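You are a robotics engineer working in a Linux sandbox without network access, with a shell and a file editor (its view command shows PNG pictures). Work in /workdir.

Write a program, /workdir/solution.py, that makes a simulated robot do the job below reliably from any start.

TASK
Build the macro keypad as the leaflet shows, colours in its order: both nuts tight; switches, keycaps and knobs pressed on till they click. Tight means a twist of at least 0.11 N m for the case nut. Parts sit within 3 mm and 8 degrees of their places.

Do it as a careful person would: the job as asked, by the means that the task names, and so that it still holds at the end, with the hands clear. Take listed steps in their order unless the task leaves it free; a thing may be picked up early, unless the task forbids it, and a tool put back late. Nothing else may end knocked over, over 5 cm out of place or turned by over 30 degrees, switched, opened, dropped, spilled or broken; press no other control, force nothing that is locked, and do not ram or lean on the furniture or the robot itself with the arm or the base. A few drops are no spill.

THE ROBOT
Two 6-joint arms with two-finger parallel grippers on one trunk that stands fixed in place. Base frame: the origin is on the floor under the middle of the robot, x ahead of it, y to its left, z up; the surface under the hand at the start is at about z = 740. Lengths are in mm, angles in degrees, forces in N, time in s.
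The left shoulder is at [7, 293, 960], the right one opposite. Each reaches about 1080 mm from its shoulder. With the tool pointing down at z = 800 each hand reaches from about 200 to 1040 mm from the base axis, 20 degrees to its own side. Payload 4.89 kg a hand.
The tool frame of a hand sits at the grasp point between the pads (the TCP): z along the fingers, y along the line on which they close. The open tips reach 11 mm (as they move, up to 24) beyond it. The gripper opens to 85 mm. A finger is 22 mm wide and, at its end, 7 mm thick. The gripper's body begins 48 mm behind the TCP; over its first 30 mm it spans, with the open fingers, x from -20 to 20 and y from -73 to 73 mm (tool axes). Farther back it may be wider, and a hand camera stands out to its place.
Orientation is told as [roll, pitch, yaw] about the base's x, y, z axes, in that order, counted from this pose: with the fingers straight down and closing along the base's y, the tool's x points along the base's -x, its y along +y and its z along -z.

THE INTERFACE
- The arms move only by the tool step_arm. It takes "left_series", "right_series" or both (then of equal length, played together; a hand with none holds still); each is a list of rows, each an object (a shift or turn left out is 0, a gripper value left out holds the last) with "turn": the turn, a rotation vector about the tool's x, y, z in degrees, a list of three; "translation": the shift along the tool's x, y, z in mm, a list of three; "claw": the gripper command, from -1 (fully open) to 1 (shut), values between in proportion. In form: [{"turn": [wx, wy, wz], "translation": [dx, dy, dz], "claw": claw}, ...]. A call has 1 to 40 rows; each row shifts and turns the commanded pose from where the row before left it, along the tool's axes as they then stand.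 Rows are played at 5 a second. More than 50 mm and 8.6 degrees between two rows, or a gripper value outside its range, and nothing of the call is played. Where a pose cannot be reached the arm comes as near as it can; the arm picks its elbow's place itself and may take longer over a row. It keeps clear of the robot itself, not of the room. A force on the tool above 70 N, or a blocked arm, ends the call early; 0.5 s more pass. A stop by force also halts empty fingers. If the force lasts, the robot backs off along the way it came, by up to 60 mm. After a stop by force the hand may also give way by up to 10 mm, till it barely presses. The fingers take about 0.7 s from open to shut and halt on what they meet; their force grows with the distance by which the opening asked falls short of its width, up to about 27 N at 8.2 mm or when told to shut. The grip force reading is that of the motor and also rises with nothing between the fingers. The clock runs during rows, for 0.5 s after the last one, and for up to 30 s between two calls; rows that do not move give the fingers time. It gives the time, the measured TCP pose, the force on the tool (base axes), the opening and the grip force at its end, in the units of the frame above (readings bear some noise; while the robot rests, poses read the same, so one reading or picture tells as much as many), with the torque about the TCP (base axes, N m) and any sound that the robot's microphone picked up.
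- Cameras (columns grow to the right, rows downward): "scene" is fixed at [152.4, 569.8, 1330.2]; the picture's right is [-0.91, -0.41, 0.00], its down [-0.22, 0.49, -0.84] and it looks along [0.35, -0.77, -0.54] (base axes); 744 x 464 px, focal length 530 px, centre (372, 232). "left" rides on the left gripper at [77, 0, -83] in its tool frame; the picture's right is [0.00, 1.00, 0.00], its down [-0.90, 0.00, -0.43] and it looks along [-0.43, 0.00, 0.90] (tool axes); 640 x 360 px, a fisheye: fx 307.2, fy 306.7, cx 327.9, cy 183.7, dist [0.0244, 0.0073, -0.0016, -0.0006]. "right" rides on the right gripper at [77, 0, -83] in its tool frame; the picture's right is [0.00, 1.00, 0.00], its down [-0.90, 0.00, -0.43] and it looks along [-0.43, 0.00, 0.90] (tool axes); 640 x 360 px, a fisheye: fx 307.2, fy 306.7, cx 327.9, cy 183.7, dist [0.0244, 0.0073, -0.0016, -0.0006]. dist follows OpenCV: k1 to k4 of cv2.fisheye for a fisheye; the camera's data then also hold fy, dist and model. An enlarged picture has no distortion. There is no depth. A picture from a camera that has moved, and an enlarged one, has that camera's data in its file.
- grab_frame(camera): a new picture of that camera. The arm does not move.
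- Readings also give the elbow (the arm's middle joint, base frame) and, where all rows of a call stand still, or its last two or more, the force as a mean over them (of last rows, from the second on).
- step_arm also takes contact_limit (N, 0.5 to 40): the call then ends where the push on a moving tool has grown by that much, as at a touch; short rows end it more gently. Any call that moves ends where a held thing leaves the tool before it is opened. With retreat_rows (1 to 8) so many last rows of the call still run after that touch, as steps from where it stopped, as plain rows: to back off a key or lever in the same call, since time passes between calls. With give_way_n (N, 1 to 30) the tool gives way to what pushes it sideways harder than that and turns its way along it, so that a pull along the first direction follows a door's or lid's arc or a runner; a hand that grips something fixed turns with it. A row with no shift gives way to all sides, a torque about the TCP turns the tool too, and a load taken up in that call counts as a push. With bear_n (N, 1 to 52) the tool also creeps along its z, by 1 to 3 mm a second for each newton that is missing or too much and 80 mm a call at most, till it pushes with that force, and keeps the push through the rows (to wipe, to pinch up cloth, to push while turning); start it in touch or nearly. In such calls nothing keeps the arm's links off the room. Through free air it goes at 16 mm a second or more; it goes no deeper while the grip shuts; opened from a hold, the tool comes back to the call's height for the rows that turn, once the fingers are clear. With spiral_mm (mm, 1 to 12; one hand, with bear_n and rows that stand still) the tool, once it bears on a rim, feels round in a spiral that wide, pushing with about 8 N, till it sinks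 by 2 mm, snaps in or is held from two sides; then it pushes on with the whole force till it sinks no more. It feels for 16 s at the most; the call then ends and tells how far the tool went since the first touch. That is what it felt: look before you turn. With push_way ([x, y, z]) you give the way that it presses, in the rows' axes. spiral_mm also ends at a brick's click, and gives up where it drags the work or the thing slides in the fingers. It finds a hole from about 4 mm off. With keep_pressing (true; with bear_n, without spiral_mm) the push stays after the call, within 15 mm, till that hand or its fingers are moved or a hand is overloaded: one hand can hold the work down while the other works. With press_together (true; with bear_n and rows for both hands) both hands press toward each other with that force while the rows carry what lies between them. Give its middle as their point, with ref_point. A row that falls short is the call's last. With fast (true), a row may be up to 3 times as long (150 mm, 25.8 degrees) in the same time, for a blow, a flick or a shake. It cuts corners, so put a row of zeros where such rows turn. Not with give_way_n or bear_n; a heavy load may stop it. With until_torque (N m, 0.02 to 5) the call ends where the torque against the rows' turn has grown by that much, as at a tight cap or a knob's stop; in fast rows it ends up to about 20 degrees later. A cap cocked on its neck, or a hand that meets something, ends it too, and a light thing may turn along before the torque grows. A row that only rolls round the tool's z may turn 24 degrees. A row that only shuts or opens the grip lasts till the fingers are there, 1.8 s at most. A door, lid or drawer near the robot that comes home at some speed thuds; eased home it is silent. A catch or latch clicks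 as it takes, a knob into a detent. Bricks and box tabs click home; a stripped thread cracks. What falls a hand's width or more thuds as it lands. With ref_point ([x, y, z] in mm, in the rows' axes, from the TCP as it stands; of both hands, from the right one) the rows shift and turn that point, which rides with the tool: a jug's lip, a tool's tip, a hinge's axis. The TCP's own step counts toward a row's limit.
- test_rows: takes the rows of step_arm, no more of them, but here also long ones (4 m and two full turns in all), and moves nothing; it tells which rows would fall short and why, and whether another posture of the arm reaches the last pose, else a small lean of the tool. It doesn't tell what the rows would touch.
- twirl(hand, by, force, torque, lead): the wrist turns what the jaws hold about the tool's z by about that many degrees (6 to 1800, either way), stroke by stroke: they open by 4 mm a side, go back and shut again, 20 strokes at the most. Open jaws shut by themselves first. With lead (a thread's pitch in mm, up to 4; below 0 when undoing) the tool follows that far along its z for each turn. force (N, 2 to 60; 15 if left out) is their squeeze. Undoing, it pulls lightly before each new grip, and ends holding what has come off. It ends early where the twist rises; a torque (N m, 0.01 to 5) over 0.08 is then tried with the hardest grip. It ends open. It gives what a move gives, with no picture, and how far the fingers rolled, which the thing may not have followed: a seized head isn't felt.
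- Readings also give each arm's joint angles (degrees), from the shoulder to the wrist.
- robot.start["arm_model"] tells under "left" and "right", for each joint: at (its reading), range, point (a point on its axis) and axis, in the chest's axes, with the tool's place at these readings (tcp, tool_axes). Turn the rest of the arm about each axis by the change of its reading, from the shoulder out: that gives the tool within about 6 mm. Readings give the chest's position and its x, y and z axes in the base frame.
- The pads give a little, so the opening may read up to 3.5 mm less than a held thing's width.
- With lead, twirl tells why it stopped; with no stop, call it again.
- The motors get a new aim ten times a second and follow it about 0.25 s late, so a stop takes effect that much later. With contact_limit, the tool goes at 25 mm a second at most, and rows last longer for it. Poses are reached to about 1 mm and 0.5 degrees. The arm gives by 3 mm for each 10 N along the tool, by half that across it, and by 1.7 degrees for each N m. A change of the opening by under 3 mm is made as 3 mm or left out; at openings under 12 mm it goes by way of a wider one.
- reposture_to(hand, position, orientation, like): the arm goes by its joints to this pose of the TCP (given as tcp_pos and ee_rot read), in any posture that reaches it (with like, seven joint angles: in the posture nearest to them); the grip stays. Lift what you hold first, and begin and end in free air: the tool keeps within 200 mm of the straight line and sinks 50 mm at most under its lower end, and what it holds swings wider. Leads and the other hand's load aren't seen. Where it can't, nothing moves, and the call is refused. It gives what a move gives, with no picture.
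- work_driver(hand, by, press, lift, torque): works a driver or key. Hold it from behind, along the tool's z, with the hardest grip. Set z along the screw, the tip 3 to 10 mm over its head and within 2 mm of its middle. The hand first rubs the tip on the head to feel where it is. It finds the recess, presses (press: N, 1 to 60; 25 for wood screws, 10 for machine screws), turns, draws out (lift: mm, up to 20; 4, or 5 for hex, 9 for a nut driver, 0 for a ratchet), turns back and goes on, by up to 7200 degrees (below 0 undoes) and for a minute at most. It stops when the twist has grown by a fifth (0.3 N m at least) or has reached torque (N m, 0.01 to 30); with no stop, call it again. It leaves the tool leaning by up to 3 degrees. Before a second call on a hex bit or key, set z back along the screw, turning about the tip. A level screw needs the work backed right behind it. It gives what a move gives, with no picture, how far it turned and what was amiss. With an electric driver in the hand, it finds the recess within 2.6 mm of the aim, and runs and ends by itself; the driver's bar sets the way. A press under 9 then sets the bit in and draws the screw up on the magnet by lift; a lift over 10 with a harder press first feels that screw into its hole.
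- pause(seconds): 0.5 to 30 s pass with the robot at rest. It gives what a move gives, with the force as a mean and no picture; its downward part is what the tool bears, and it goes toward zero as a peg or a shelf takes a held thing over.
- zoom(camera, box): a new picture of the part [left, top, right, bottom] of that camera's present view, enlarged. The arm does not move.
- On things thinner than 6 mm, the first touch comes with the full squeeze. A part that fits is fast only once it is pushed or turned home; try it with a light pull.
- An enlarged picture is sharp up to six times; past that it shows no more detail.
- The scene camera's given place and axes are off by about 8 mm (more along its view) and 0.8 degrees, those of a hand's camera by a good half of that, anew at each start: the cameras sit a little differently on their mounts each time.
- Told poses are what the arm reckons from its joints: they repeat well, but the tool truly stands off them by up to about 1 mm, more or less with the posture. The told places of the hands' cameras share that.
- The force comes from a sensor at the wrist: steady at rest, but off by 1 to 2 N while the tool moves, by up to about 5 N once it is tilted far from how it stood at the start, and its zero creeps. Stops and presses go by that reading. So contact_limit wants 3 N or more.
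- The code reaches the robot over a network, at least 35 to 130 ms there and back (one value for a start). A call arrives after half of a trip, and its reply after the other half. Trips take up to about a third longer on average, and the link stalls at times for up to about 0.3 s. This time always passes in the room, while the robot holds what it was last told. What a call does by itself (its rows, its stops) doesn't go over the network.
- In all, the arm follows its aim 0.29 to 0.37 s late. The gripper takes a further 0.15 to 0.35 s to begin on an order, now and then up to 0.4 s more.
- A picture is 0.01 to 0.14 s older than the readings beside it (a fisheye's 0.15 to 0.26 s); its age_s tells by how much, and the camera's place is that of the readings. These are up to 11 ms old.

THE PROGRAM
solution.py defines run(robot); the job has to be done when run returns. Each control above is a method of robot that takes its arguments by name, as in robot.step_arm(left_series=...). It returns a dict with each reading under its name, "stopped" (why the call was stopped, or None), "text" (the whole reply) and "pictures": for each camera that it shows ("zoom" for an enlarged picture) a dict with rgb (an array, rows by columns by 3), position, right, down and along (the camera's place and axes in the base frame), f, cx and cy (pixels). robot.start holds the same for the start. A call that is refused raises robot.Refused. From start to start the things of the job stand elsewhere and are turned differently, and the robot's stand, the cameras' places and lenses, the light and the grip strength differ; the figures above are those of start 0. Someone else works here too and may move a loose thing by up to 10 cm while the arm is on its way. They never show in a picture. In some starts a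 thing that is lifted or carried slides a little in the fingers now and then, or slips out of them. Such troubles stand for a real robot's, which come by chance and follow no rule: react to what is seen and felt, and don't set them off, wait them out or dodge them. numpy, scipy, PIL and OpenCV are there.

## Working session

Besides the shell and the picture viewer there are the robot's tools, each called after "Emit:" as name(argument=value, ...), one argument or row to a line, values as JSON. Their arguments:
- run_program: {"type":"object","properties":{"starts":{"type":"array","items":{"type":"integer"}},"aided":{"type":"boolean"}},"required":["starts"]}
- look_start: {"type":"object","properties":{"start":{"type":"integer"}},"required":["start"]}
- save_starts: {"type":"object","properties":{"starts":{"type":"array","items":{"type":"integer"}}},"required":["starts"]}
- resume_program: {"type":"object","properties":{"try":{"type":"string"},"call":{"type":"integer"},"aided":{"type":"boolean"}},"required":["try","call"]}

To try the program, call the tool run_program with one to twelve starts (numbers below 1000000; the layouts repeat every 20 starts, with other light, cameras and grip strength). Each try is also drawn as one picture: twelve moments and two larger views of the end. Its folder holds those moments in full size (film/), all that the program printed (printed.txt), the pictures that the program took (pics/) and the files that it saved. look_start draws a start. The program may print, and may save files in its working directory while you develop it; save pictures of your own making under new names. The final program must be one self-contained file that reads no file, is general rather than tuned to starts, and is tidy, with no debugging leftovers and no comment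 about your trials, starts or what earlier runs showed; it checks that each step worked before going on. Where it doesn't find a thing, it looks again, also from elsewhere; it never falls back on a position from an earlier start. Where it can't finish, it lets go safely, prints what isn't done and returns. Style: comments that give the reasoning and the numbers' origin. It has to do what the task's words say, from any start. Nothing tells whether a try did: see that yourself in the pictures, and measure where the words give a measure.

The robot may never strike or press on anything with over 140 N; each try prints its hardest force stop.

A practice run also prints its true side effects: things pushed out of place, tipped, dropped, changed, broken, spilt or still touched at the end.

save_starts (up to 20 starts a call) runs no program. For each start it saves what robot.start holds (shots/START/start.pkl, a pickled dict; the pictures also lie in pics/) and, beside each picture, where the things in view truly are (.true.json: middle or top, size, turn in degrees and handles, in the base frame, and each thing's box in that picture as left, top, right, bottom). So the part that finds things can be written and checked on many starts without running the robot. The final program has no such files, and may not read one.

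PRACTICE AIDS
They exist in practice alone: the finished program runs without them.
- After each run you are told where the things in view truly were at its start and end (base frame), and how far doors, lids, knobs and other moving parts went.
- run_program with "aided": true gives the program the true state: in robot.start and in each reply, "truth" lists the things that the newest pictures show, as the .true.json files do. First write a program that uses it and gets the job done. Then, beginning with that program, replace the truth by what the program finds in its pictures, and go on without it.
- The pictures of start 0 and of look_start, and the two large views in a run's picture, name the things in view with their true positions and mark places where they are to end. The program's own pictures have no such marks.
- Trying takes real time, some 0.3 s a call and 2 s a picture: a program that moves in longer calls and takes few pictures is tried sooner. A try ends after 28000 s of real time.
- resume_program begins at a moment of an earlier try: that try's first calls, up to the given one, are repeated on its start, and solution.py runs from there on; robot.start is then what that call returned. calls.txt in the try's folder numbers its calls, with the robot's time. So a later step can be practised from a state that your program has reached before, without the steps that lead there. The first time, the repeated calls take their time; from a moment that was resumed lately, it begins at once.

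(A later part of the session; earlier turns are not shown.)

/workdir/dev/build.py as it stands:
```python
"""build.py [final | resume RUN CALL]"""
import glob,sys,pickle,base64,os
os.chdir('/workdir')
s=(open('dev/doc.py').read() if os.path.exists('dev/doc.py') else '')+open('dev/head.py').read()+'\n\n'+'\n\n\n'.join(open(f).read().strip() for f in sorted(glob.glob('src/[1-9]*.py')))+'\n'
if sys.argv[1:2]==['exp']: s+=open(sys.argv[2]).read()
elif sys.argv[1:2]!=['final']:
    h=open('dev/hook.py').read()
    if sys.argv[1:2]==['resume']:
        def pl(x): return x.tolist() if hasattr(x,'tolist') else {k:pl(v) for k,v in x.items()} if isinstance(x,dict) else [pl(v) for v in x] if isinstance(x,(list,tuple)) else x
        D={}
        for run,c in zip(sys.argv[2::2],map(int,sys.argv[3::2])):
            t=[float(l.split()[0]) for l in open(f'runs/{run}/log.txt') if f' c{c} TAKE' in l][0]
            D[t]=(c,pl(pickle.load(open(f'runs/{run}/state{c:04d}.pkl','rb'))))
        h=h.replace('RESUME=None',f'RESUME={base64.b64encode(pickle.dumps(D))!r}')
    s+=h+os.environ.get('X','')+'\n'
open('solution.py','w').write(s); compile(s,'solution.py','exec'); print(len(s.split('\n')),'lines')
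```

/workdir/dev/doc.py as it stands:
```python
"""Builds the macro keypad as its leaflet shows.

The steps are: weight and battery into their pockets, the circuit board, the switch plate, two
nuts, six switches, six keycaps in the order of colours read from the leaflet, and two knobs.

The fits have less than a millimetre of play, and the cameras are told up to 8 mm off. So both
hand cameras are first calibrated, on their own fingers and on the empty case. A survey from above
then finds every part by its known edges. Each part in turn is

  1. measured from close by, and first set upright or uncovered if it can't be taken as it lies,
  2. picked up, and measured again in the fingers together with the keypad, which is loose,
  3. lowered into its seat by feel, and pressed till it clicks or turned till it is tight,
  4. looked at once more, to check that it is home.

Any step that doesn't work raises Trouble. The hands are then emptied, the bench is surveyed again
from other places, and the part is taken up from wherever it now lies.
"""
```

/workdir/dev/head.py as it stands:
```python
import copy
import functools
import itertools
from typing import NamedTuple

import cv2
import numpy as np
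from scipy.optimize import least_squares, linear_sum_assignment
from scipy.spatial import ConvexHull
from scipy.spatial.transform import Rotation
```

```bash
cd /workdir; ls; wc -l src/*.py; cat src/55_moving.py
```

```text
data
dev
pics
runs
shots
solution.py
src
start0
   191 src/10_geometry.py
   209 src/20_vision.py
   104 src/30_things.py
   292 src/35_finding.py
   314 src/40_hand.py
   212 src/50_bench.py
   175 src/55_moving.py
   346 src/60_handling.py
   323 src/70_job.py
  2166 total
# ---------------------------------------------------------------------------------------------
# Getting about over the bench, and looking it over.
# ---------------------------------------------------------------------------------------------

TRAVEL_Z = 850  # the tips, and what they hold, then pass 35 mm over the tallest part
SURVEY_Z = 1050  # from here a picture shows 300 mm of the bench, and a part is 30 pixels wide
HOVER = 45  # this far back from a grasp the camera sees the part past the fingers
WRIST_BALL = (WRIST_RADIUS + 10) * unit(box(*[(-1, 0, 1)] * 3))


class Mover:
    def __init__(self, robot):
        self.robot, self.bench = robot, Bench()
        self.hands = [Hand(robot, "left"), Hand(robot, "right")]

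    def skin(self, hand, pose, width):
        """Points on the gripper and the wrist."""
        return np.vstack([pose(gripper(round(width)).cloud)] + [p + WRIST_BALL for p in hand.wrist_points(pose)])

    def raised(self, hand, pose, height):
        """The pose at that height at least, moved toward the arm's base or away till it is in reach."""
        pose = pose.shifted(Z * max(0, height - pose.p[2]))
        inward = unit((hand.base - pose.p) * [1, 1, 0])
        moved = (pose.shifted(inward * by) for by in sorted(range(-100, 400, 10), key=abs))
        return next(filter(hand.reaches, moved), pose)

    def is_free(self, hand, pose, width):
        """Whether hand and load keep a finger's breadth from everything."""
        points = self.skin(hand, pose, width)
        if hand.thing:
            points = np.vstack([points, (pose * hand.hold)(hand.thing.kind.cloud)])
        return (points[:, 2].min() > MAT_Z + 12 and self.bench.room(points, 13) > 12
                and self.bench.clutter_depth(points) < 0)

    def travel(self, hand, goal, width=None):
        """To a pose in free air: straight if it is near, else up, across as low as is free, and down."""
        self.make_way(hand)
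        start, widest = hand.aim, max(hand.width, width or 0)
        heights = [TRAVEL_Z, 880, 920, 980]
        if hand.thing and goal.p[2] < TRAVEL_Z:  # a load goes no higher than need be
            heights.insert(0, goal.p[2])
        if np.linalg.norm(goal.p - start.p) < 120:
            heights.insert(0, 0)
        for height in heights:
            first, last = (self.raised(hand, pose, height) for pose in (start, goal))
            if all(self.is_free(hand, pose, widest) for pose in hand.way(first, last, 25)):
                break
        poses = []
        for a, b in ((start, first), (first, last), (last, goal)):
            if np.linalg.norm(a.p - b.p) > 1 or b is last:
                poses += [a] * bool(poses) + hand.way(a, b)  # a still row keeps the corner square
        hand.follow(poses, width)

    def carry(self, hand, goal):
        """Like travel, but a small part goes just over what is in its way.

        If it slipped it would bounce farther than it fell, and the bench's edge may be near.
        """
        def lift(pose):
            return next((z for z in range(0, 80, 6) if self.is_free(hand, pose.shifted(Z * z), hand.width)), np.inf)

        if hand.thing.kind in SMALL:
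            self.make_way(hand)
            low = min(hand.aim.p[2], goal.p[2])
            way = [pose.shifted(Z * (low - pose.p[2])) for pose in [hand.aim] + hand.way(hand.aim, goal, 25)]
            lifts = [lift(pose) for pose in way]
            if max(lifts) < np.inf:
                # The arm cuts corners, so it is up a step before it has to be, and down a step later.
                way = [pose.shifted(Z * max(lifts[max(0, k - 1):k + 2])) for k, pose in enumerate(way)]
                return hand.follow([pose for a, b in zip([hand.aim] + way, way + [goal]) for pose in hand.way(a, b)])
        return self.travel(hand, goal)

    def park(self, hand):
        if np.linalg.norm(hand.aim.p - hand.rest.p) > 10:
            self.go_high(hand, hand.rest)

    def go_high(self, hand, goal, width=None):
        """Straight up to over the rags and the leaflet's middle first."""
        if hand.aim.p[2] < 920:
            hand.move(self.raised(hand, hand.aim, 980))
        hand.move(goal, width)

    def make_way(self, hand):
        for other in self.hands:
            if other is not hand:
                self.park(other)

    def station(self, hand, camera):
        """The pose, fingers down, that brings the camera nearest to a point at the survey's height."""
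        return self.raised(hand, Pose([camera[0] + MOUNT.p[0], camera[1], SURVEY_Z], DOWN), SURVEY_Z)

    def get_ready(self):
        """Finds the case, and the cameras' colour casts and true places."""
        views = []
        for x in (480, 640, 340):
            for hand in self.hands:
                self.go_high(hand, self.station(hand, (x, 190 * hand.sign - 50)))
                view = hand.zoom(328, 180, 179)
                if len(views) < 2:  # most of what it shows is grey
                    colours = view.rgb[::8, ::8].reshape(-1, 3) + 2
                    hand.white = np.median(colours / colours.mean(1, keepdims=True), axis=0)
                    view.rgb = np.float32(view.rgb / hand.white)
                views.append(view)
            self.bench.keypad.pose, quality = find_large(CASE, views, np.array([x + 160, -50, 0]), MAT_Z, (260, 400))
            if quality > 0.2:
                break
        else:
            raise Trouble("the case can't be seen")
        for hand in self.hands:
            # Pitched like this, the fingers stand out against the pale mat beside the case.
            for x, y in ((-20, 210), (20, 250), (-60, 170)):
                place = self.bench.keypad.pose.p + [x, y * hand.sign, 0]
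                self.go_high(hand, self.raised(hand, Pose(place, turn(Y * CAMERA_TILT) @ DOWN), 930))
                if hand.calibrate() > 0.65:
                    break
            else:
                raise Trouble(f"the {hand.side} camera doesn't show the fingers")
        for hand in self.hands:
            self.true_up(hand)

    def true_up(self, hand):
        """Looks at the case from all sides, which shows the rest of the camera's error."""
        case, views = self.bench.keypad, []
        stands = [self.raised(hand, Pose(case.pose.p, turn(Z * yaw) @ DOWN) * Pose((-45, y, 0)), 930)
                  for yaw, y in ((0, 70), (0, -70), (90, 0), (180, 0), (270, 0))]
        self.make_way(hand)
        for stand in sorted(filter(hand.reaches, stands), key=hand.roll):
            self.go_high(hand, stand, FULL_WIDTH)
            views += self.views_of(hand, CASE, case.pose)
        pose = find_large(CASE, views, case.pose.p, MAT_Z, 30)[0]
        mount, quality = fit_swivel(hand.mount, CASE, pose, views)
        if quality > 0.4:  # else the fingers' word stands, which is good enough with more feeling around
            hand.mount = mount

    def views_of(self, hand, kind, pose, size=None):
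        ends = (-65, 65) if kind.radius > 100 else (0,)
        return [hand.look(pose(kind.middle + Y * y), size or min(170, 2 * kind.radius + 45)) for y in ends]

    def survey(self, attempt=0):
        """Looks over the whole bench in three rows, then at the keypad; each attempt from other places."""
        middle = self.bench.keypad.pose.p
        shift = [(0, 0), (-35, 35), (45, -35), (-60, -25)][attempt % 4]
        views = []

        def look_from(hand, camera):
            self.go_high(hand, self.station(hand, camera), FULL_WIDTH)
            views.extend(hand.look(camera + [75, y, 0], 310) for y in (-105, 105))

        for x, hand in itertools.product((135, -45, -230), self.hands):
            look_from(hand, middle + np.r_[np.add((x, 195 * hand.sign), shift), 0])
        hand = self.hands[attempt % 2]
        self.make_way(hand)
        look_from(hand, middle - X * 55)
        self.bench.read(views, middle + X * 20)

    def picture_keypad(self, hand):
        """The keypad in its own frame, always seen from the same place and so in the same light."""
        keypad = self.bench.keypad
        self.travel(hand, self.raised(hand, Pose(keypad.pose.p + [42, 0, 175], DOWN), TRAVEL_Z), 40)
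        view = hand.look(keypad.middle, 340)
        pose = fit_keypad(self.bench.face, keypad.pose, [view], keypad.middle)[0]
        return sample(view.tone(2), view.project(pose(KEYPAD_FIELD)))

    def read_leaflet(self):
        """The order of the caps' colours. A reading counts if it names each colour once."""
        picture = self.bench.leaflet((23, -90, 39))
        for back, hand in itertools.product((120, 170, 220), reversed(self.hands)):
            self.make_way(hand)
            self.go_high(hand, self.station(hand, picture - X * back))
            colours = leaflet_colours(self.bench.leaflet, hand.look(picture, 240))
            if sorted(colours) == sorted(CAP_HUES):
                return colours
        raise Trouble("the leaflet can't be read")
```

```bash
cd /workdir; export OMP_NUM_THREADS=1 OPENBLAS_NUM_THREADS=1; python dev/build.py; cat dev/hook.py | head -120
```

```text
2364 lines


# ======== development hook (not part of the final program) ========
import pickle, time, traceback
np.set_printoptions(suppress=True,precision=2,linewidth=200)
Pose.__repr__=lambda s:f'{s.p.round(1)} y{s.yaw:.1f} t{s.tilt:.1f}'
EV=[]; NOW=[0.,0]; LOGF=open('log.txt','w'); NV=[0]
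def say(*a): print(f'{NOW[0]:6.0f} c{NOW[1]}',*a,file=LOGF,flush=True)
class Spy:
    def __init__(s,r): s.r=r; s.start=r.start; s.Refused=r.Refused; s.prev=None
    def __getattr__(s,n):
        def f(**k):
            o=getattr(s.r,n)(**k); NOW[0]=o.get('time_s',NOW[0]); NOW[1]+=1; s.last=o
            if n=='zoom' and s.prev=='step_arm' and 32<NOW[1]<200 and SETTLE:
                pp=s.r.pause(seconds=0.6); o2=s.r.zoom(**k); NOW[1]+=2
                a,b=(x['pictures']['zoom']['rgb'].mean(2)[100:400,170:470].astype(np.float32) for x in (o,o2))
                say('   settle',np.round(cv2.phaseCorrelate(cv2.GaussianBlur(a,(0,0),1.5),cv2.GaussianBlur(b,(0,0),1.5),cv2.createHanningWindow((300,300),cv2.CV_32F))[0],1),np.array(pp[k['camera']+'_tcp_pos'])-s.moved[k['camera']+'_tcp_pos'],round(o['pictures']['zoom']['f'])); o=o2
            s.prev=n
            if n=='step_arm': s.moved=o
            snd=[l for l in o['text'].split('\n') if 'heard' in l]
            if snd or (o['stopped'] and 'contact_limit' not in k) or n=='twirl': say('   !',n,o['stopped'],*snd,o.get('fingers rolled',''))
            return o
        return f
def wrap_(cls,name,after=None,before=None):
    f=getattr(cls,name)
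    def g(s,*a,**k):
        b=before(s,*a,**k) if before else None
        r=f(s,*a,**k)
        if after: after(s,r,b,*a,**k)
        return r
    setattr(cls,name,g)
def _z(s,v,b,*a):
    v.id=NOW[1]; v.meta=dict(id=NOW[1],f=v.f,centre=v.centre,camera=(v.camera.p,v.camera.R),side=s.side,width=s.width,tool=(s.pose.p,s.pose.R),hand=s)
wrap_(Hand,'zoom',_z)
def pk(p): return (p.p,p.R)
def tk(t): return (t.kind.name,t.colour,pk(t.pose))
def vk(v):
    m=dict(v.meta); m['white']=m.pop('hand').white; m['blockers']=[(getattr(s,'name','fingers'),pk(p)) for s,p in v.blockers]; return m
B_=[None]
def event(tag,views,**k):
    b=B_[0].bench
    EV.append(dict(tag=tag,views=[vk(v) for v in views],built=[tk(t) for t in b.built],things=[tk(t) for t in b.things],keypad=pk(b.keypad.pose),mat=b.mat and pk(b.mat),leaflet=b.leaflet and pk(b.leaflet),**k))
    pickle.dump(EV,open('events.pkl','wb'))
_refine=refine; _fs=fit_small; _fl=fit_large
def refine(shape,pose,views,freedom=FLAT,reaches=(2,1.2,.7,.5),axes=np.eye(3)):
    import sys; who=sys._getframe(1).f_code.co_name
    if who=='<genexpr>': who=sys._getframe(2).f_code.co_name
    r=_refine(shape,pose,views,freedom,reaches,axes)
    if who in('check_hold','seat_error','final_check'):
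        d=r[0](shape.middle)-pose(shape.middle)
        say('  ',who,shape.name,f'q{r[1]:.2f}','d',d@axes,'rot',turn_vector(r[0].R@pose.R.T)@axes,*([r[0]] if who=='find_keypad' else []))
        event(who,views,kind=shape.name,start=pk(pose),result=pk(r[0]),quality=r[1],freedom=freedom,reaches=reaches,axes=axes)
    return r
def fit_small(kind,views,spot,floors,closely=False):
    t=time.time(); r=_fs(kind,views,spot,floors,closely)
    if closely:
        say('   fit',kind.name,r[0],f's{r[1]:.2f}','d',r[0](kind.middle)-spot,f'{time.time()-t:.1f}s'); event('fit_small',views,kind=kind.name,spot=spot,floors=floors,result=pk(r[0]),quality=r[1])
    return r
def fit_large(kind,pose,views,floors):
    r=_fl(kind,pose,views,floors); say('   fit',kind.name,r[0],f'q{r[1]:.2f}','d',r[0].p-pose.p); event('fit_large',views,kind=kind.name,start=pk(pose),floors=floors,result=pk(r[0]),quality=r[1]); return r
_fk=fit_keypad
def fit_keypad(shape,pose,views,near):
    r=_fk(shape,pose,views,near); loc=pose.inverse()(near)
    say('   keypad',f'q{r[1]:.2f}','d',(r[0](loc)-near)[:2],r[0]); event('find_keypad',views,kind='face',start=pk(pose),near=near,result=pk(r[0]),quality=r[1]); return r
def _rb(s,views,middle): event('survey',views,middle=middle)
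def _ra(s,r,b,views,middle):
    import collections
    say('survey',s.keypad.pose,dict(collections.Counter(str(t).split()[0][:3] for t in s.things)))
    im=(255*np.clip(s.map.rgb/255.,0,1)**.8).astype(np.uint8); im[np.abs(s.clutter)<1.1]=(255,0,255)
    for t in s.things+[s.keypad,Thing(MAT,s.mat),Thing(LEAFLET,s.leaflet)]:
        for u in s.map.project(t.kind.edges(t.pose,s.map)[0]): cv2.circle(im,tuple(np.round(np.clip(u,-9999,9999)).astype(int)),0,(0,255,255),-1)
        if t.kind in SMALL: cv2.putText(im,f'{str(t)[:3]}{t.pose.tilt:.0f}',tuple(int(a) for a in s.map.project(t.middle)+[12,0]),0,.5,(255,255,0))
    cv2.imwrite(f'map{NOW[1]:04d}.jpg',im[:,:,::-1])
wrap_(Bench,'read',_ra,_rb)
wrap_(Mover,'read_leaflet',lambda s,r,b:say('leaflet',r))
wrap_(Hand,'calibrate',lambda s,r,b:say('calibrate',s.side,round(r,2),(MOUNT.inverse()*s.mount).p,s.white))
wrap_(Hand,'feel_to',lambda s,r,b,goal,step:say('   feel left',round(r,1),'F',s.force,'off',s.pose.inverse()(goal.p)[:2],'stop' if s.stopped else '',*(['at',(B_[0].bench.keypad.pose.inverse()*s.pose*s.hold).p,s.side[0],round((s.pose*Pose(R=DOWN)).yaw)] if s.thing else [])))
wrap_(Hand,'press',lambda s,r,b,f:say('   press',f,'sank',round(b-s.pose.p[2],1),'F',s.force),lambda s,f:s.pose.p[2])
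wrap_(Handler,'pick',lambda s,r,b,t,g:say('   picked w',g.hand.width),lambda s,t,g:say('  pick',t,g.hand.side,t.pose*g.tool*Pose(R=DOWN),'w',round(g.width,1),'gap',g.gap,'risk',round(s.risk(g.hand,t.pose*g.tool,g.width+2*g.gap),1)))
wrap_(Handler,'set_down',None,lambda s,h,t:say('  set down',h.thing,t*h.hold,'tool',t*Pose(R=DOWN)))
def _state(s):
    b=s.bench
    return dict(built=[tk(t) for t in b.built],keypad=pk(b.keypad.pose),hands=[(pk(h.mount),h.white) for h in s.hands])
wrap_(Builder,'finish_off',None,lambda s,t,h,seat:say('FINISH OFF',t))
wrap_(Builder,'build_in',None,lambda s,n,seat:(say('TAKE',n),pickle.dump(_state(s),open(f'state{NOW[1]:04d}.pkl','wb'))))
_ti=Trouble.__init__
def _t(s,*a): say('TROUBLE',*a,*([h.pose.p for h in B_[0].hands] if 'left the f' in a[0] else [])); _ti(s,*a)
Trouble.__init__=_t
_bi=Builder.__init__
def _b(s,r): _bi(s,r); B_[0]=s
Builder.__init__=_b
def _as(s,r,b,name,before,after):
    ch=cv2.GaussianBlur(np.minimum(np.linalg.norm(after/np.median(after/before)-before,axis=2),3),(0,0),5,borderType=cv2.BORDER_CONSTANT)
    say('   stray',name,s.missing,round(float(ch.max()),2),KEYPAD_FIELD[np.unravel_index(ch.argmax(),ch.shape)],len(s.things)-b)
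    cv2.imwrite(f'diff{NOW[1]:04d}.png',np.clip(np.vstack([before**2,after**2,np.dstack([ch*80]*3)]),0,255)[:,:,::-1].astype(np.uint8))
wrap_(Bench,'add_stray',_as,lambda s,*a:len(s.things))
wrap_(Handler,'plan_nudge',lambda s,r,b,t:say('  NUDGE',t,t.pose,r and (r[0].side,r[1]*Pose(R=DOWN),r[2])))
def _fb(s,poses,width=None):
    if s.thing and s.thing.kind in SMALL and len(poses)>4: say('   carry',[round((p*s.hold)(s.thing.kind.points)[:,2].min()-MAT_Z) for p in poses])
def _fo(s,r,b,poses,width=None):
    d=np.linalg.norm(s.pose.p-poses[-1].p)
    if d>12: say('   SHORT',s.side,round(d),poses[-1].p.round(),s.pose.p.round())
wrap_(Hand,'follow',_fo,_fb)
_sw=fit_swivel
def fit_swivel(mount,shape,pose,views):
    r=_sw(mount,shape,pose,views); say('swivel',len(views),turn_vector(r[0].R@mount.R.T),f'q{r[1]:.2f}',pose); return r
DROPS={}
STOP=None; PER=1; DROPPED=[]
RNG=[None]
def _drop(s,r,b,hand):
    th=hand.thing; k=th.kind; key=k.name
    if not DROPS.get(key) or DROPPED.count(len(s.bench.built))>=PER: return
    DROPPED.append(len(s.bench.built))
    if RNG[0] is None: RNG[0]=np.random.default_rng(int(abs(s.robot.start['right_tcp_pos'][0]*1000+hand.white[0]*1e6)))
    g=RNG[0]; DROPS[key]-=1; kp=s.bench.keypad.pose; cur=kp.inverse()*hand.aim*hand.hold
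    if k in SMALL: p=cur.p+[g.normal(0,4),g.normal(0,8),-g.uniform(8,26)]; yaw=g.normal(0,8)
    else:
        high=g.random()<.35
        p=np.r_[g.uniform(-45,45),cur.p[1]+(g.uniform(-40,40) if high else 0),cur.p[2] if high else SHAFT_TOP+7]; yaw=g.normal(0,15)*high
    hand.move(kp*Pose(p,turn(Z*yaw)@cur.R)*hand.hold.inverse()); say('DROP',th,p,round(yaw))
```

Emit:
run_program(
  starts=[113,118,119,120,121,122,128],
)

```text
start 113: the program ran to its end; ended at 1297 s after 566 calls; force stops 0; side effects: none; picture: runs/050_start113/film.png
truly, at the start (base frame, mm): brass weight middle [667.0, 151.0, 753.0], turned -114.0 degrees; battery pack middle [713.0, 339.0, 751.0], turned -177.0 degrees; circuit board middle [672.0, -3.0, 768.0], turned -74.0 degrees; switch plate middle [729.0, 3.0, 752.0], turned -90.0 degrees; case nut middle [751.0, -153.0, 756.0], turned -131.0 degrees; case nut middle [678.0, -366.0, 748.0], turned -44.0 degrees; keypad switch middle [453.0, 155.0, 749.0], turned -89.0 degrees; keypad switch middle [580.0, 327.0, 757.0], turned -13.0 degrees; keypad switch middle [446.0, 197.0, 748.0], turned 148.0 degrees; keypad switch middle [488.0, 297.0, 757.0], turned 76.0 degrees; keypad switch middle [504.0, 184.0, 757.0], turned 32.0 degrees; keypad switch middle [337.0, 188.0, 749.0], turned 108.0 degrees; red blank keycap middle [395.0, -187.0, 746.0], turned -9.0 degrees; orange blank keycap middle [405.0, -237.0, 746.0], turned -18.0 degrees; yellow blank keycap middle [578.0, -287.0, 754.0], turned -82.0 degrees; green blank keycap middle [483.0, -295.0, 754.0], turned -65.0 degrees
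truly, at the end (base frame, mm): brass weight middle [558.0, 48.0, 758.0], turned 90.0 degrees; battery pack middle [559.0, -42.0, 758.0], turned -90.0 degrees; circuit board middle [558.0, 3.0, 774.0], turned -90.0 degrees; switch plate middle [558.0, 3.0, 769.0], turned -90.0 degrees; case nut middle [566.0, 111.0, 781.0], turned -148.0 degrees; case nut middle [567.0, -105.0, 781.0], turned -178.0 degrees; keypad switch middle [558.0, 83.0, 774.0], turned 0.0 degrees; keypad switch middle [558.0, 7.0, 774.0], turned -90.0 degrees; keypad switch middle [558.0, -12.0, 774.0], turned 91.0 degrees; keypad switch middle [558.0, 64.0, 774.0], turned 1.0 degrees; keypad switch middle [558.0, 45.0, 774.0], turned -90.0 degrees; keypad switch middle [558.0, 26.0, 774.0], turned 0.0 degrees; red blank keycap middle [558.0, 83.0, 786.0], turned 90.0 degrees; orange blank keycap middle [558.0, 64.0, 786.0], turned -90.0 degrees; yellow blank keycap middle [558.0, 45.0, 786.0], turned -180.0 degrees; green blank keycap middle [558.0, 26.0, 786.0], turned -180.0 degrees
built 20 sim 1297.5

start 118: the program ran to its end; ended at 1359 s after 585 calls; force stops 0; side effects: none; picture: runs/050_start118/film.png
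truly, at the start (base frame, mm): brass weight middle [862.0, 90.0, 753.0], turned -35.0 degrees; battery pack middle [820.0, 214.0, 753.0], turned -174.0 degrees; circuit board middle [859.0, 42.0, 769.0], turned 68.0 degrees; switch plate middle [879.0, -97.0, 752.0], turned -90.0 degrees; case nut middle [761.0, -229.0, 757.0], turned 167.0 degrees; case nut middle [793.0, -441.0, 748.0], turned -164.0 degrees; keypad switch middle [503.0, 15.0, 749.0], turned -74.0 degrees; keypad switch middle [672.0, 229.0, 757.0], turned 88.0 degrees; keypad switch middle [728.0, 140.0, 757.0], turned -138.0 degrees; keypad switch middle [712.0, 59.0, 757.0], turned 15.0 degrees; keypad switch middle [555.0, 108.0, 749.0], turned -97.0 degrees; keypad switch middle [649.0, -12.0, 757.0], turned -35.0 degrees; red blank keycap middle [646.0, -398.0, 754.0], turned -81.0 degrees; orange blank keycap middle [550.0, -398.0, 746.0], turned 95.0 degrees; yellow blank keycap middle [653.0, -228.0, 754.0], turned 80.0 degrees; green blank keycap middle [560.0, -327.0, 746.0], turned -175.0 degrees
truly, at the end (base frame, mm): brass weight middle [708.0, -52.0, 758.0], turned -91.0 degrees; battery pack middle [708.0, -142.0, 758.0], turned -90.0 degrees; circuit board middle [707.0, -96.0, 774.0], turned -90.0 degrees; switch plate middle [708.0, -97.0, 769.0], turned -90.0 degrees; case nut middle [715.0, -205.0, 781.0], turned 120.0 degrees; case nut middle [716.0, 11.0, 781.0], turned -69.0 degrees; keypad switch middle [708.0, -55.0, 774.0], turned 180.0 degrees; keypad switch middle [708.0, -112.0, 774.0], turned 0.0 degrees; keypad switch middle [708.0, -35.0, 774.0], turned 90.0 degrees; keypad switch middle [708.0, -74.0, 774.0], turned 179.0 degrees; keypad switch middle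 [708.0, -93.0, 774.0], turned 179.0 degrees; keypad switch middle [708.0, -16.0, 774.0], turned -1.0 degrees; red blank keycap middle [708.0, -16.0, 786.0], turned -1.0 degrees; orange blank keycap middle [708.0, -35.0, 786.0], turned -1.0 degrees; yellow blank keycap middle [708.0, -55.0, 786.0], turned 0.0 degrees; green blank keycap middle [708.0, -74.0, 786.0], turned 89.0 degrees
weight, attempt 1: the weight left the fingers
built 20 sim 1358.9

start 119: the program ran to its end; ended at 1312 s after 559 calls; force stops 0; side effects: none; picture: runs/050_start119/film.png
truly, at the start (base frame, mm): brass weight middle [644.0, 15.0, 753.0], turned 175.0 degrees; battery pack middle [675.0, 303.0, 753.0], turned -30.0 degrees; circuit board middle [651.0, 53.0, 769.0], turned -90.0 degrees; switch plate middle [729.0, 53.0, 752.0], turned -90.0 degrees; case nut middle [732.0, -149.0, 756.0], turned 131.0 degrees; case nut middle [831.0, -224.0, 748.0], turned -171.0 degrees; keypad switch middle [477.0, 284.0, 757.0], turned 106.0 degrees; keypad switch middle [470.0, 199.0, 757.0], turned 146.0 degrees; keypad switch middle [346.0, 164.0, 749.0], turned 8.0 degrees; keypad switch middle [575.0, 211.0, 757.0], turned 75.0 degrees; keypad switch middle [478.0, 353.0, 757.0], turned 163.0 degrees; keypad switch middle [516.0, 262.0, 757.0], turned -92.0 degrees; red blank keycap middle [479.0, -218.0, 754.0], turned -56.0 degrees; orange blank keycap middle [483.0, -61.0, 754.0], turned -100.0 degrees; yellow blank keycap middle [561.0, -255.0, 754.0], turned 144.0 degrees; green blank keycap middle [569.0, -152.0, 754.0], turned 34.0 degrees
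truly, at the end (base frame, mm): brass weight middle [558.0, 98.0, 758.0], turned 90.0 degrees; battery pack middle [558.0, 8.0, 758.0], turned -90.0 degrees; circuit board middle [558.0, 53.0, 774.0], turned -90.0 degrees; switch plate middle [559.0, 52.0, 769.0], turned -90.0 degrees; case nut middle [567.0, 161.0, 781.0], turned 106.0 degrees; case nut middle [566.0, -55.0, 781.0], turned 157.0 degrees; keypad switch middle [559.0, 56.0, 774.0], turned 0.0 degrees; keypad switch middle [559.0, 75.0, 774.0], turned 90.0 degrees; keypad switch middle [558.0, 37.0, 774.0], turned -91.0 degrees; keypad switch middle [559.0, 114.0, 774.0], turned 0.0 degrees; keypad switch middle [559.0, 133.0, 774.0], turned 90.0 degrees; keypad switch middle [559.0, 94.0, 774.0], turned -180.0 degrees; red blank keycap middle [559.0, 133.0, 786.0], turned -1.0 degrees; orange blank keycap middle [559.0, 114.0, 786.0], turned 179.0 degrees; yellow blank keycap middle [559.0, 94.0, 786.0], turned 90.0 degrees; green blank keycap middle [559.0, 75.0, 786.0], turned -91.0 degrees
weight, attempt 1: the fingers closed to 0 mm at the weight
built 20 sim 1312.0

start 120: the program ran to its end; ended at 1241 s after 539 calls; force stops 0; side effects: none; picture: runs/050_start120/film.png
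truly, at the start (base frame, mm): brass weight middle [665.0, 50.0, 753.0], turned -179.0 degrees; battery pack middle [626.0, 184.0, 753.0], turned 60.0 degrees; circuit board middle [643.0, -76.0, 769.0], turned 83.0 degrees; switch plate middle [715.0, -122.0, 752.0], turned -83.0 degrees; case nut middle [668.0, -278.0, 756.0], turned 48.0 degrees; case nut middle [663.0, -326.0, 756.0], turned 76.0 degrees; keypad switch middle [360.0, -16.0, 749.0], turned 30.0 degrees; keypad switch middle [536.0, 211.0, 757.0], turned -81.0 degrees; keypad switch middle [362.0, 59.0, 749.0], turned 17.0 degrees; keypad switch middle [453.0, 93.0, 749.0], turned -82.0 degrees; keypad switch middle [483.0, 226.0, 757.0], turned 97.0 degrees; keypad switch middle [498.0, 47.0, 757.0], turned -9.0 degrees; red blank keycap middle [580.0, -354.0, 754.0], turned 129.0 degrees; orange blank keycap middle [512.0, -398.0, 754.0], turned -159.0 degrees; yellow blank keycap middle [456.0, -268.0, 750.0], turned -127.0 degrees; green blank keycap middle [471.0, -212.0, 754.0], turned -137.0 degrees
truly, at the end (base frame, mm): brass weight middle [558.0, -51.0, 758.0], turned -90.0 degrees; battery pack middle [558.0, -141.0, 758.0], turned -90.0 degrees; circuit board middle [558.0, -95.0, 774.0], turned -90.0 degrees; switch plate middle [558.0, -95.0, 769.0], turned -90.0 degrees; case nut middle [566.0, -204.0, 781.0], turned 50.0 degrees; case nut middle [566.0, 12.0, 781.0], turned 68.0 degrees; keypad switch middle [559.0, -34.0, 774.0], turned -91.0 degrees; keypad switch middle [558.0, -111.0, 774.0], turned 179.0 degrees; keypad switch middle [558.0, -72.0, 774.0], turned -90.0 degrees; keypad switch middle [559.0, -53.0, 774.0], turned 180.0 degrees; keypad switch middle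 [558.0, -92.0, 774.0], turned 0.0 degrees; keypad switch middle [559.0, -15.0, 774.0], turned 89.0 degrees; red blank keycap middle [559.0, -15.0, 786.0], turned 179.0 degrees; orange blank keycap middle [559.0, -34.0, 786.0], turned 89.0 degrees; yellow blank keycap middle [559.0, -53.0, 786.0], turned 179.0 degrees; green blank keycap middle [558.0, -72.0, 786.0], turned 90.0 degrees
built 20 sim 1241.1

start 121: the program ran to its end; ended at 1410 s after 584 calls; force stops 0; side effects: none; picture: runs/050_start121/film.png
truly, at the start (base frame, mm): brass weight middle [646.0, 117.0, 753.0], turned -56.0 degrees; battery pack middle [697.0, 309.0, 753.0], turned -45.0 degrees; circuit board middle [676.0, 210.0, 769.0], turned 96.0 degrees; switch plate middle [729.0, 3.0, 752.0], turned -90.0 degrees; case nut middle [647.0, -15.0, 756.0], turned 172.0 degrees; case nut middle [744.0, -232.0, 756.0], turned 95.0 degrees; keypad switch middle [582.0, 231.0, 757.0], turned -11.0 degrees; keypad switch middle [577.0, 276.0, 757.0], turned -101.0 degrees; keypad switch middle [481.0, 235.0, 757.0], turned -109.0 degrees; keypad switch middle [547.0, 189.0, 757.0], turned 118.0 degrees; keypad switch middle [421.0, 228.0, 749.0], turned -112.0 degrees; keypad switch middle [493.0, 288.0, 757.0], turned 14.0 degrees; red blank keycap middle [531.0, -191.0, 754.0], turned 148.0 degrees; orange blank keycap middle [509.0, -241.0, 754.0], turned 89.0 degrees; yellow blank keycap middle [557.0, -149.0, 754.0], turned -72.0 degrees; green blank keycap middle [462.0, -133.0, 751.0], turned -58.0 degrees
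truly, at the end (base frame, mm): brass weight middle [558.0, 49.0, 758.0], turned -91.0 degrees; battery pack middle [557.0, -40.0, 758.0], turned -92.0 degrees; circuit board middle [558.0, 4.0, 774.0], turned -91.0 degrees; switch plate middle [558.0, 5.0, 769.0], turned -91.0 degrees; case nut middle [566.0, 112.0, 781.0], turned 166.0 degrees; case nut middle [565.0, -104.0, 781.0], turned 83.0 degrees; keypad switch middle [558.0, 47.0, 774.0], turned -91.0 degrees; keypad switch middle [557.0, -11.0, 774.0], turned 179.0 degrees; keypad switch middle [558.0, 28.0, 774.0], turned 179.0 degrees; keypad switch middle [558.0, 66.0, 774.0], turned -1.0 degrees; keypad switch middle [558.0, 8.0, 774.0], turned 179.0 degrees; keypad switch middle [559.0, 85.0, 774.0], turned -90.0 degrees; red blank keycap middle [559.0, 85.0, 786.0], turned 179.0 degrees; orange blank keycap middle [558.0, 66.0, 786.0], turned 0.0 degrees; yellow blank keycap middle [558.0, 47.0, 786.0], turned -91.0 degrees; green blank keycap middle [558.0, 28.0, 786.0], turned 179.0 degrees
switch, attempt 1: the fingers closed to 0 mm at the switch
built 20 sim 1409.6

start 122: the program ran to its end; ended at 1358 s after 550 calls; force stops 0; side effects: none; picture: runs/050_start122/film.png
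truly, at the start (base frame, mm): brass weight middle [655.0, 101.0, 753.0], turned 74.0 degrees; battery pack middle [678.0, 197.0, 753.0], turned 86.0 degrees; circuit board middle [631.0, -110.0, 769.0], turned -88.0 degrees; switch plate middle [729.0, -97.0, 752.0], turned -90.0 degrees; case nut middle [634.0, -270.0, 756.0], turned 33.0 degrees; case nut middle [826.0, -380.0, 748.0], turned 176.0 degrees; keypad switch middle [383.0, -9.0, 749.0], turned 138.0 degrees; keypad switch middle [552.0, 222.0, 757.0], turned -93.0 degrees; keypad switch middle [475.0, 118.0, 757.0], turned 109.0 degrees; keypad switch middle [510.0, 89.0, 757.0], turned 100.0 degrees; keypad switch middle [428.0, 68.0, 749.0], turned -120.0 degrees; keypad switch middle [379.0, 155.0, 749.0], turned 135.0 degrees; red blank keycap middle [477.0, -179.0, 754.0], turned 79.0 degrees; orange blank keycap middle [482.0, -265.0, 754.0], turned -55.0 degrees; yellow blank keycap middle [495.0, -223.0, 754.0], turned -58.0 degrees; green blank keycap middle [461.0, -383.0, 750.0], turned 91.0 degrees
truly, at the end (base frame, mm): brass weight middle [559.0, -52.0, 758.0], turned 90.0 degrees; battery pack middle [559.0, -142.0, 758.0], turned -90.0 degrees; circuit board middle [559.0, -97.0, 774.0], turned -90.0 degrees; switch plate middle [559.0, -98.0, 769.0], turned -90.0 degrees; case nut middle [567.0, 11.0, 781.0], turned 36.0 degrees; case nut middle [567.0, -205.0, 781.0], turned -143.0 degrees; keypad switch middle [559.0, -56.0, 774.0], turned 0.0 degrees; keypad switch middle [559.0, -94.0, 774.0], turned -180.0 degrees; keypad switch middle [559.0, -37.0, 774.0], turned 0.0 degrees; keypad switch middle [559.0, -18.0, 774.0], turned -179.0 degrees; keypad switch middle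 [559.0, -75.0, 774.0], turned 90.0 degrees; keypad switch middle [559.0, -113.0, 774.0], turned 90.0 degrees; red blank keycap middle [559.0, -18.0, 786.0], turned 0.0 degrees; orange blank keycap middle [559.0, -37.0, 786.0], turned -180.0 degrees; yellow blank keycap middle [559.0, -56.0, 786.0], turned -180.0 degrees; green blank keycap middle [559.0, -75.0, 786.0], turned 0.0 degrees
built 20 sim 1357.7

start 128: the program ran to its end; ended at 1373 s after 602 calls; force stops 0; side effects: none; picture: runs/050_start128/film.png
truly, at the start (base frame, mm): brass weight middle [710.0, -30.0, 753.0], turned -13.0 degrees; battery pack middle [793.0, 257.0, 753.0], turned 46.0 degrees; circuit board middle [790.0, 40.0, 767.0], turned 91.0 degrees; switch plate middle [779.0, 3.0, 752.0], turned -90.0 degrees; case nut middle [724.0, -168.0, 756.0], turned -146.0 degrees; case nut middle [734.0, -263.0, 756.0], turned 154.0 degrees; keypad switch middle [484.0, 157.0, 748.0], turned -68.0 degrees; keypad switch middle [408.0, 210.0, 749.0], turned -89.0 degrees; keypad switch middle [574.0, 216.0, 757.0], turned -71.0 degrees; keypad switch middle [552.0, 138.0, 757.0], turned -40.0 degrees; keypad switch middle [547.0, 95.0, 757.0], turned -153.0 degrees; keypad switch middle [464.0, 187.0, 749.0], turned 146.0 degrees; red blank keycap middle [385.0, -137.0, 746.0], turned 167.0 degrees; orange blank keycap middle [623.0, -301.0, 754.0], turned -83.0 degrees; yellow blank keycap middle [453.0, -327.0, 746.0], turned 89.0 degrees; green blank keycap middle [529.0, -221.0, 754.0], turned -149.0 degrees
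truly, at the end (base frame, mm): brass weight middle [607.0, 49.0, 758.0], turned 90.0 degrees; battery pack middle [607.0, -41.0, 758.0], turned -91.0 degrees; circuit board middle [607.0, 4.0, 774.0], turned -90.0 degrees; switch plate middle [607.0, 3.0, 769.0], turned -90.0 degrees; case nut middle [615.0, 112.0, 781.0], turned -157.0 degrees; case nut middle [615.0, -104.0, 781.0], turned 153.0 degrees; keypad switch middle [607.0, -12.0, 774.0], turned -90.0 degrees; keypad switch middle [607.0, 7.0, 774.0], turned 180.0 degrees; keypad switch middle [607.0, 26.0, 774.0], turned 90.0 degrees; keypad switch middle [607.0, 64.0, 774.0], turned -90.0 degrees; keypad switch middle [607.0, 83.0, 774.0], turned -90.0 degrees; keypad switch middle [607.0, 45.0, 774.0], turned 89.0 degrees; red blank keycap middle [607.0, 83.0, 786.0], turned 90.0 degrees; orange blank keycap middle [607.0, 64.0, 786.0], turned -180.0 degrees; yellow blank keycap middle [607.0, 45.0, 786.0], turned 0.0 degrees; green blank keycap middle [607.0, 26.0, 786.0], turned 90.0 degrees
nut, attempt 1: the fingers closed to 0 mm at the nut
switch, attempt 1: the switch left the fingers
built 20 sim 1373.0
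```

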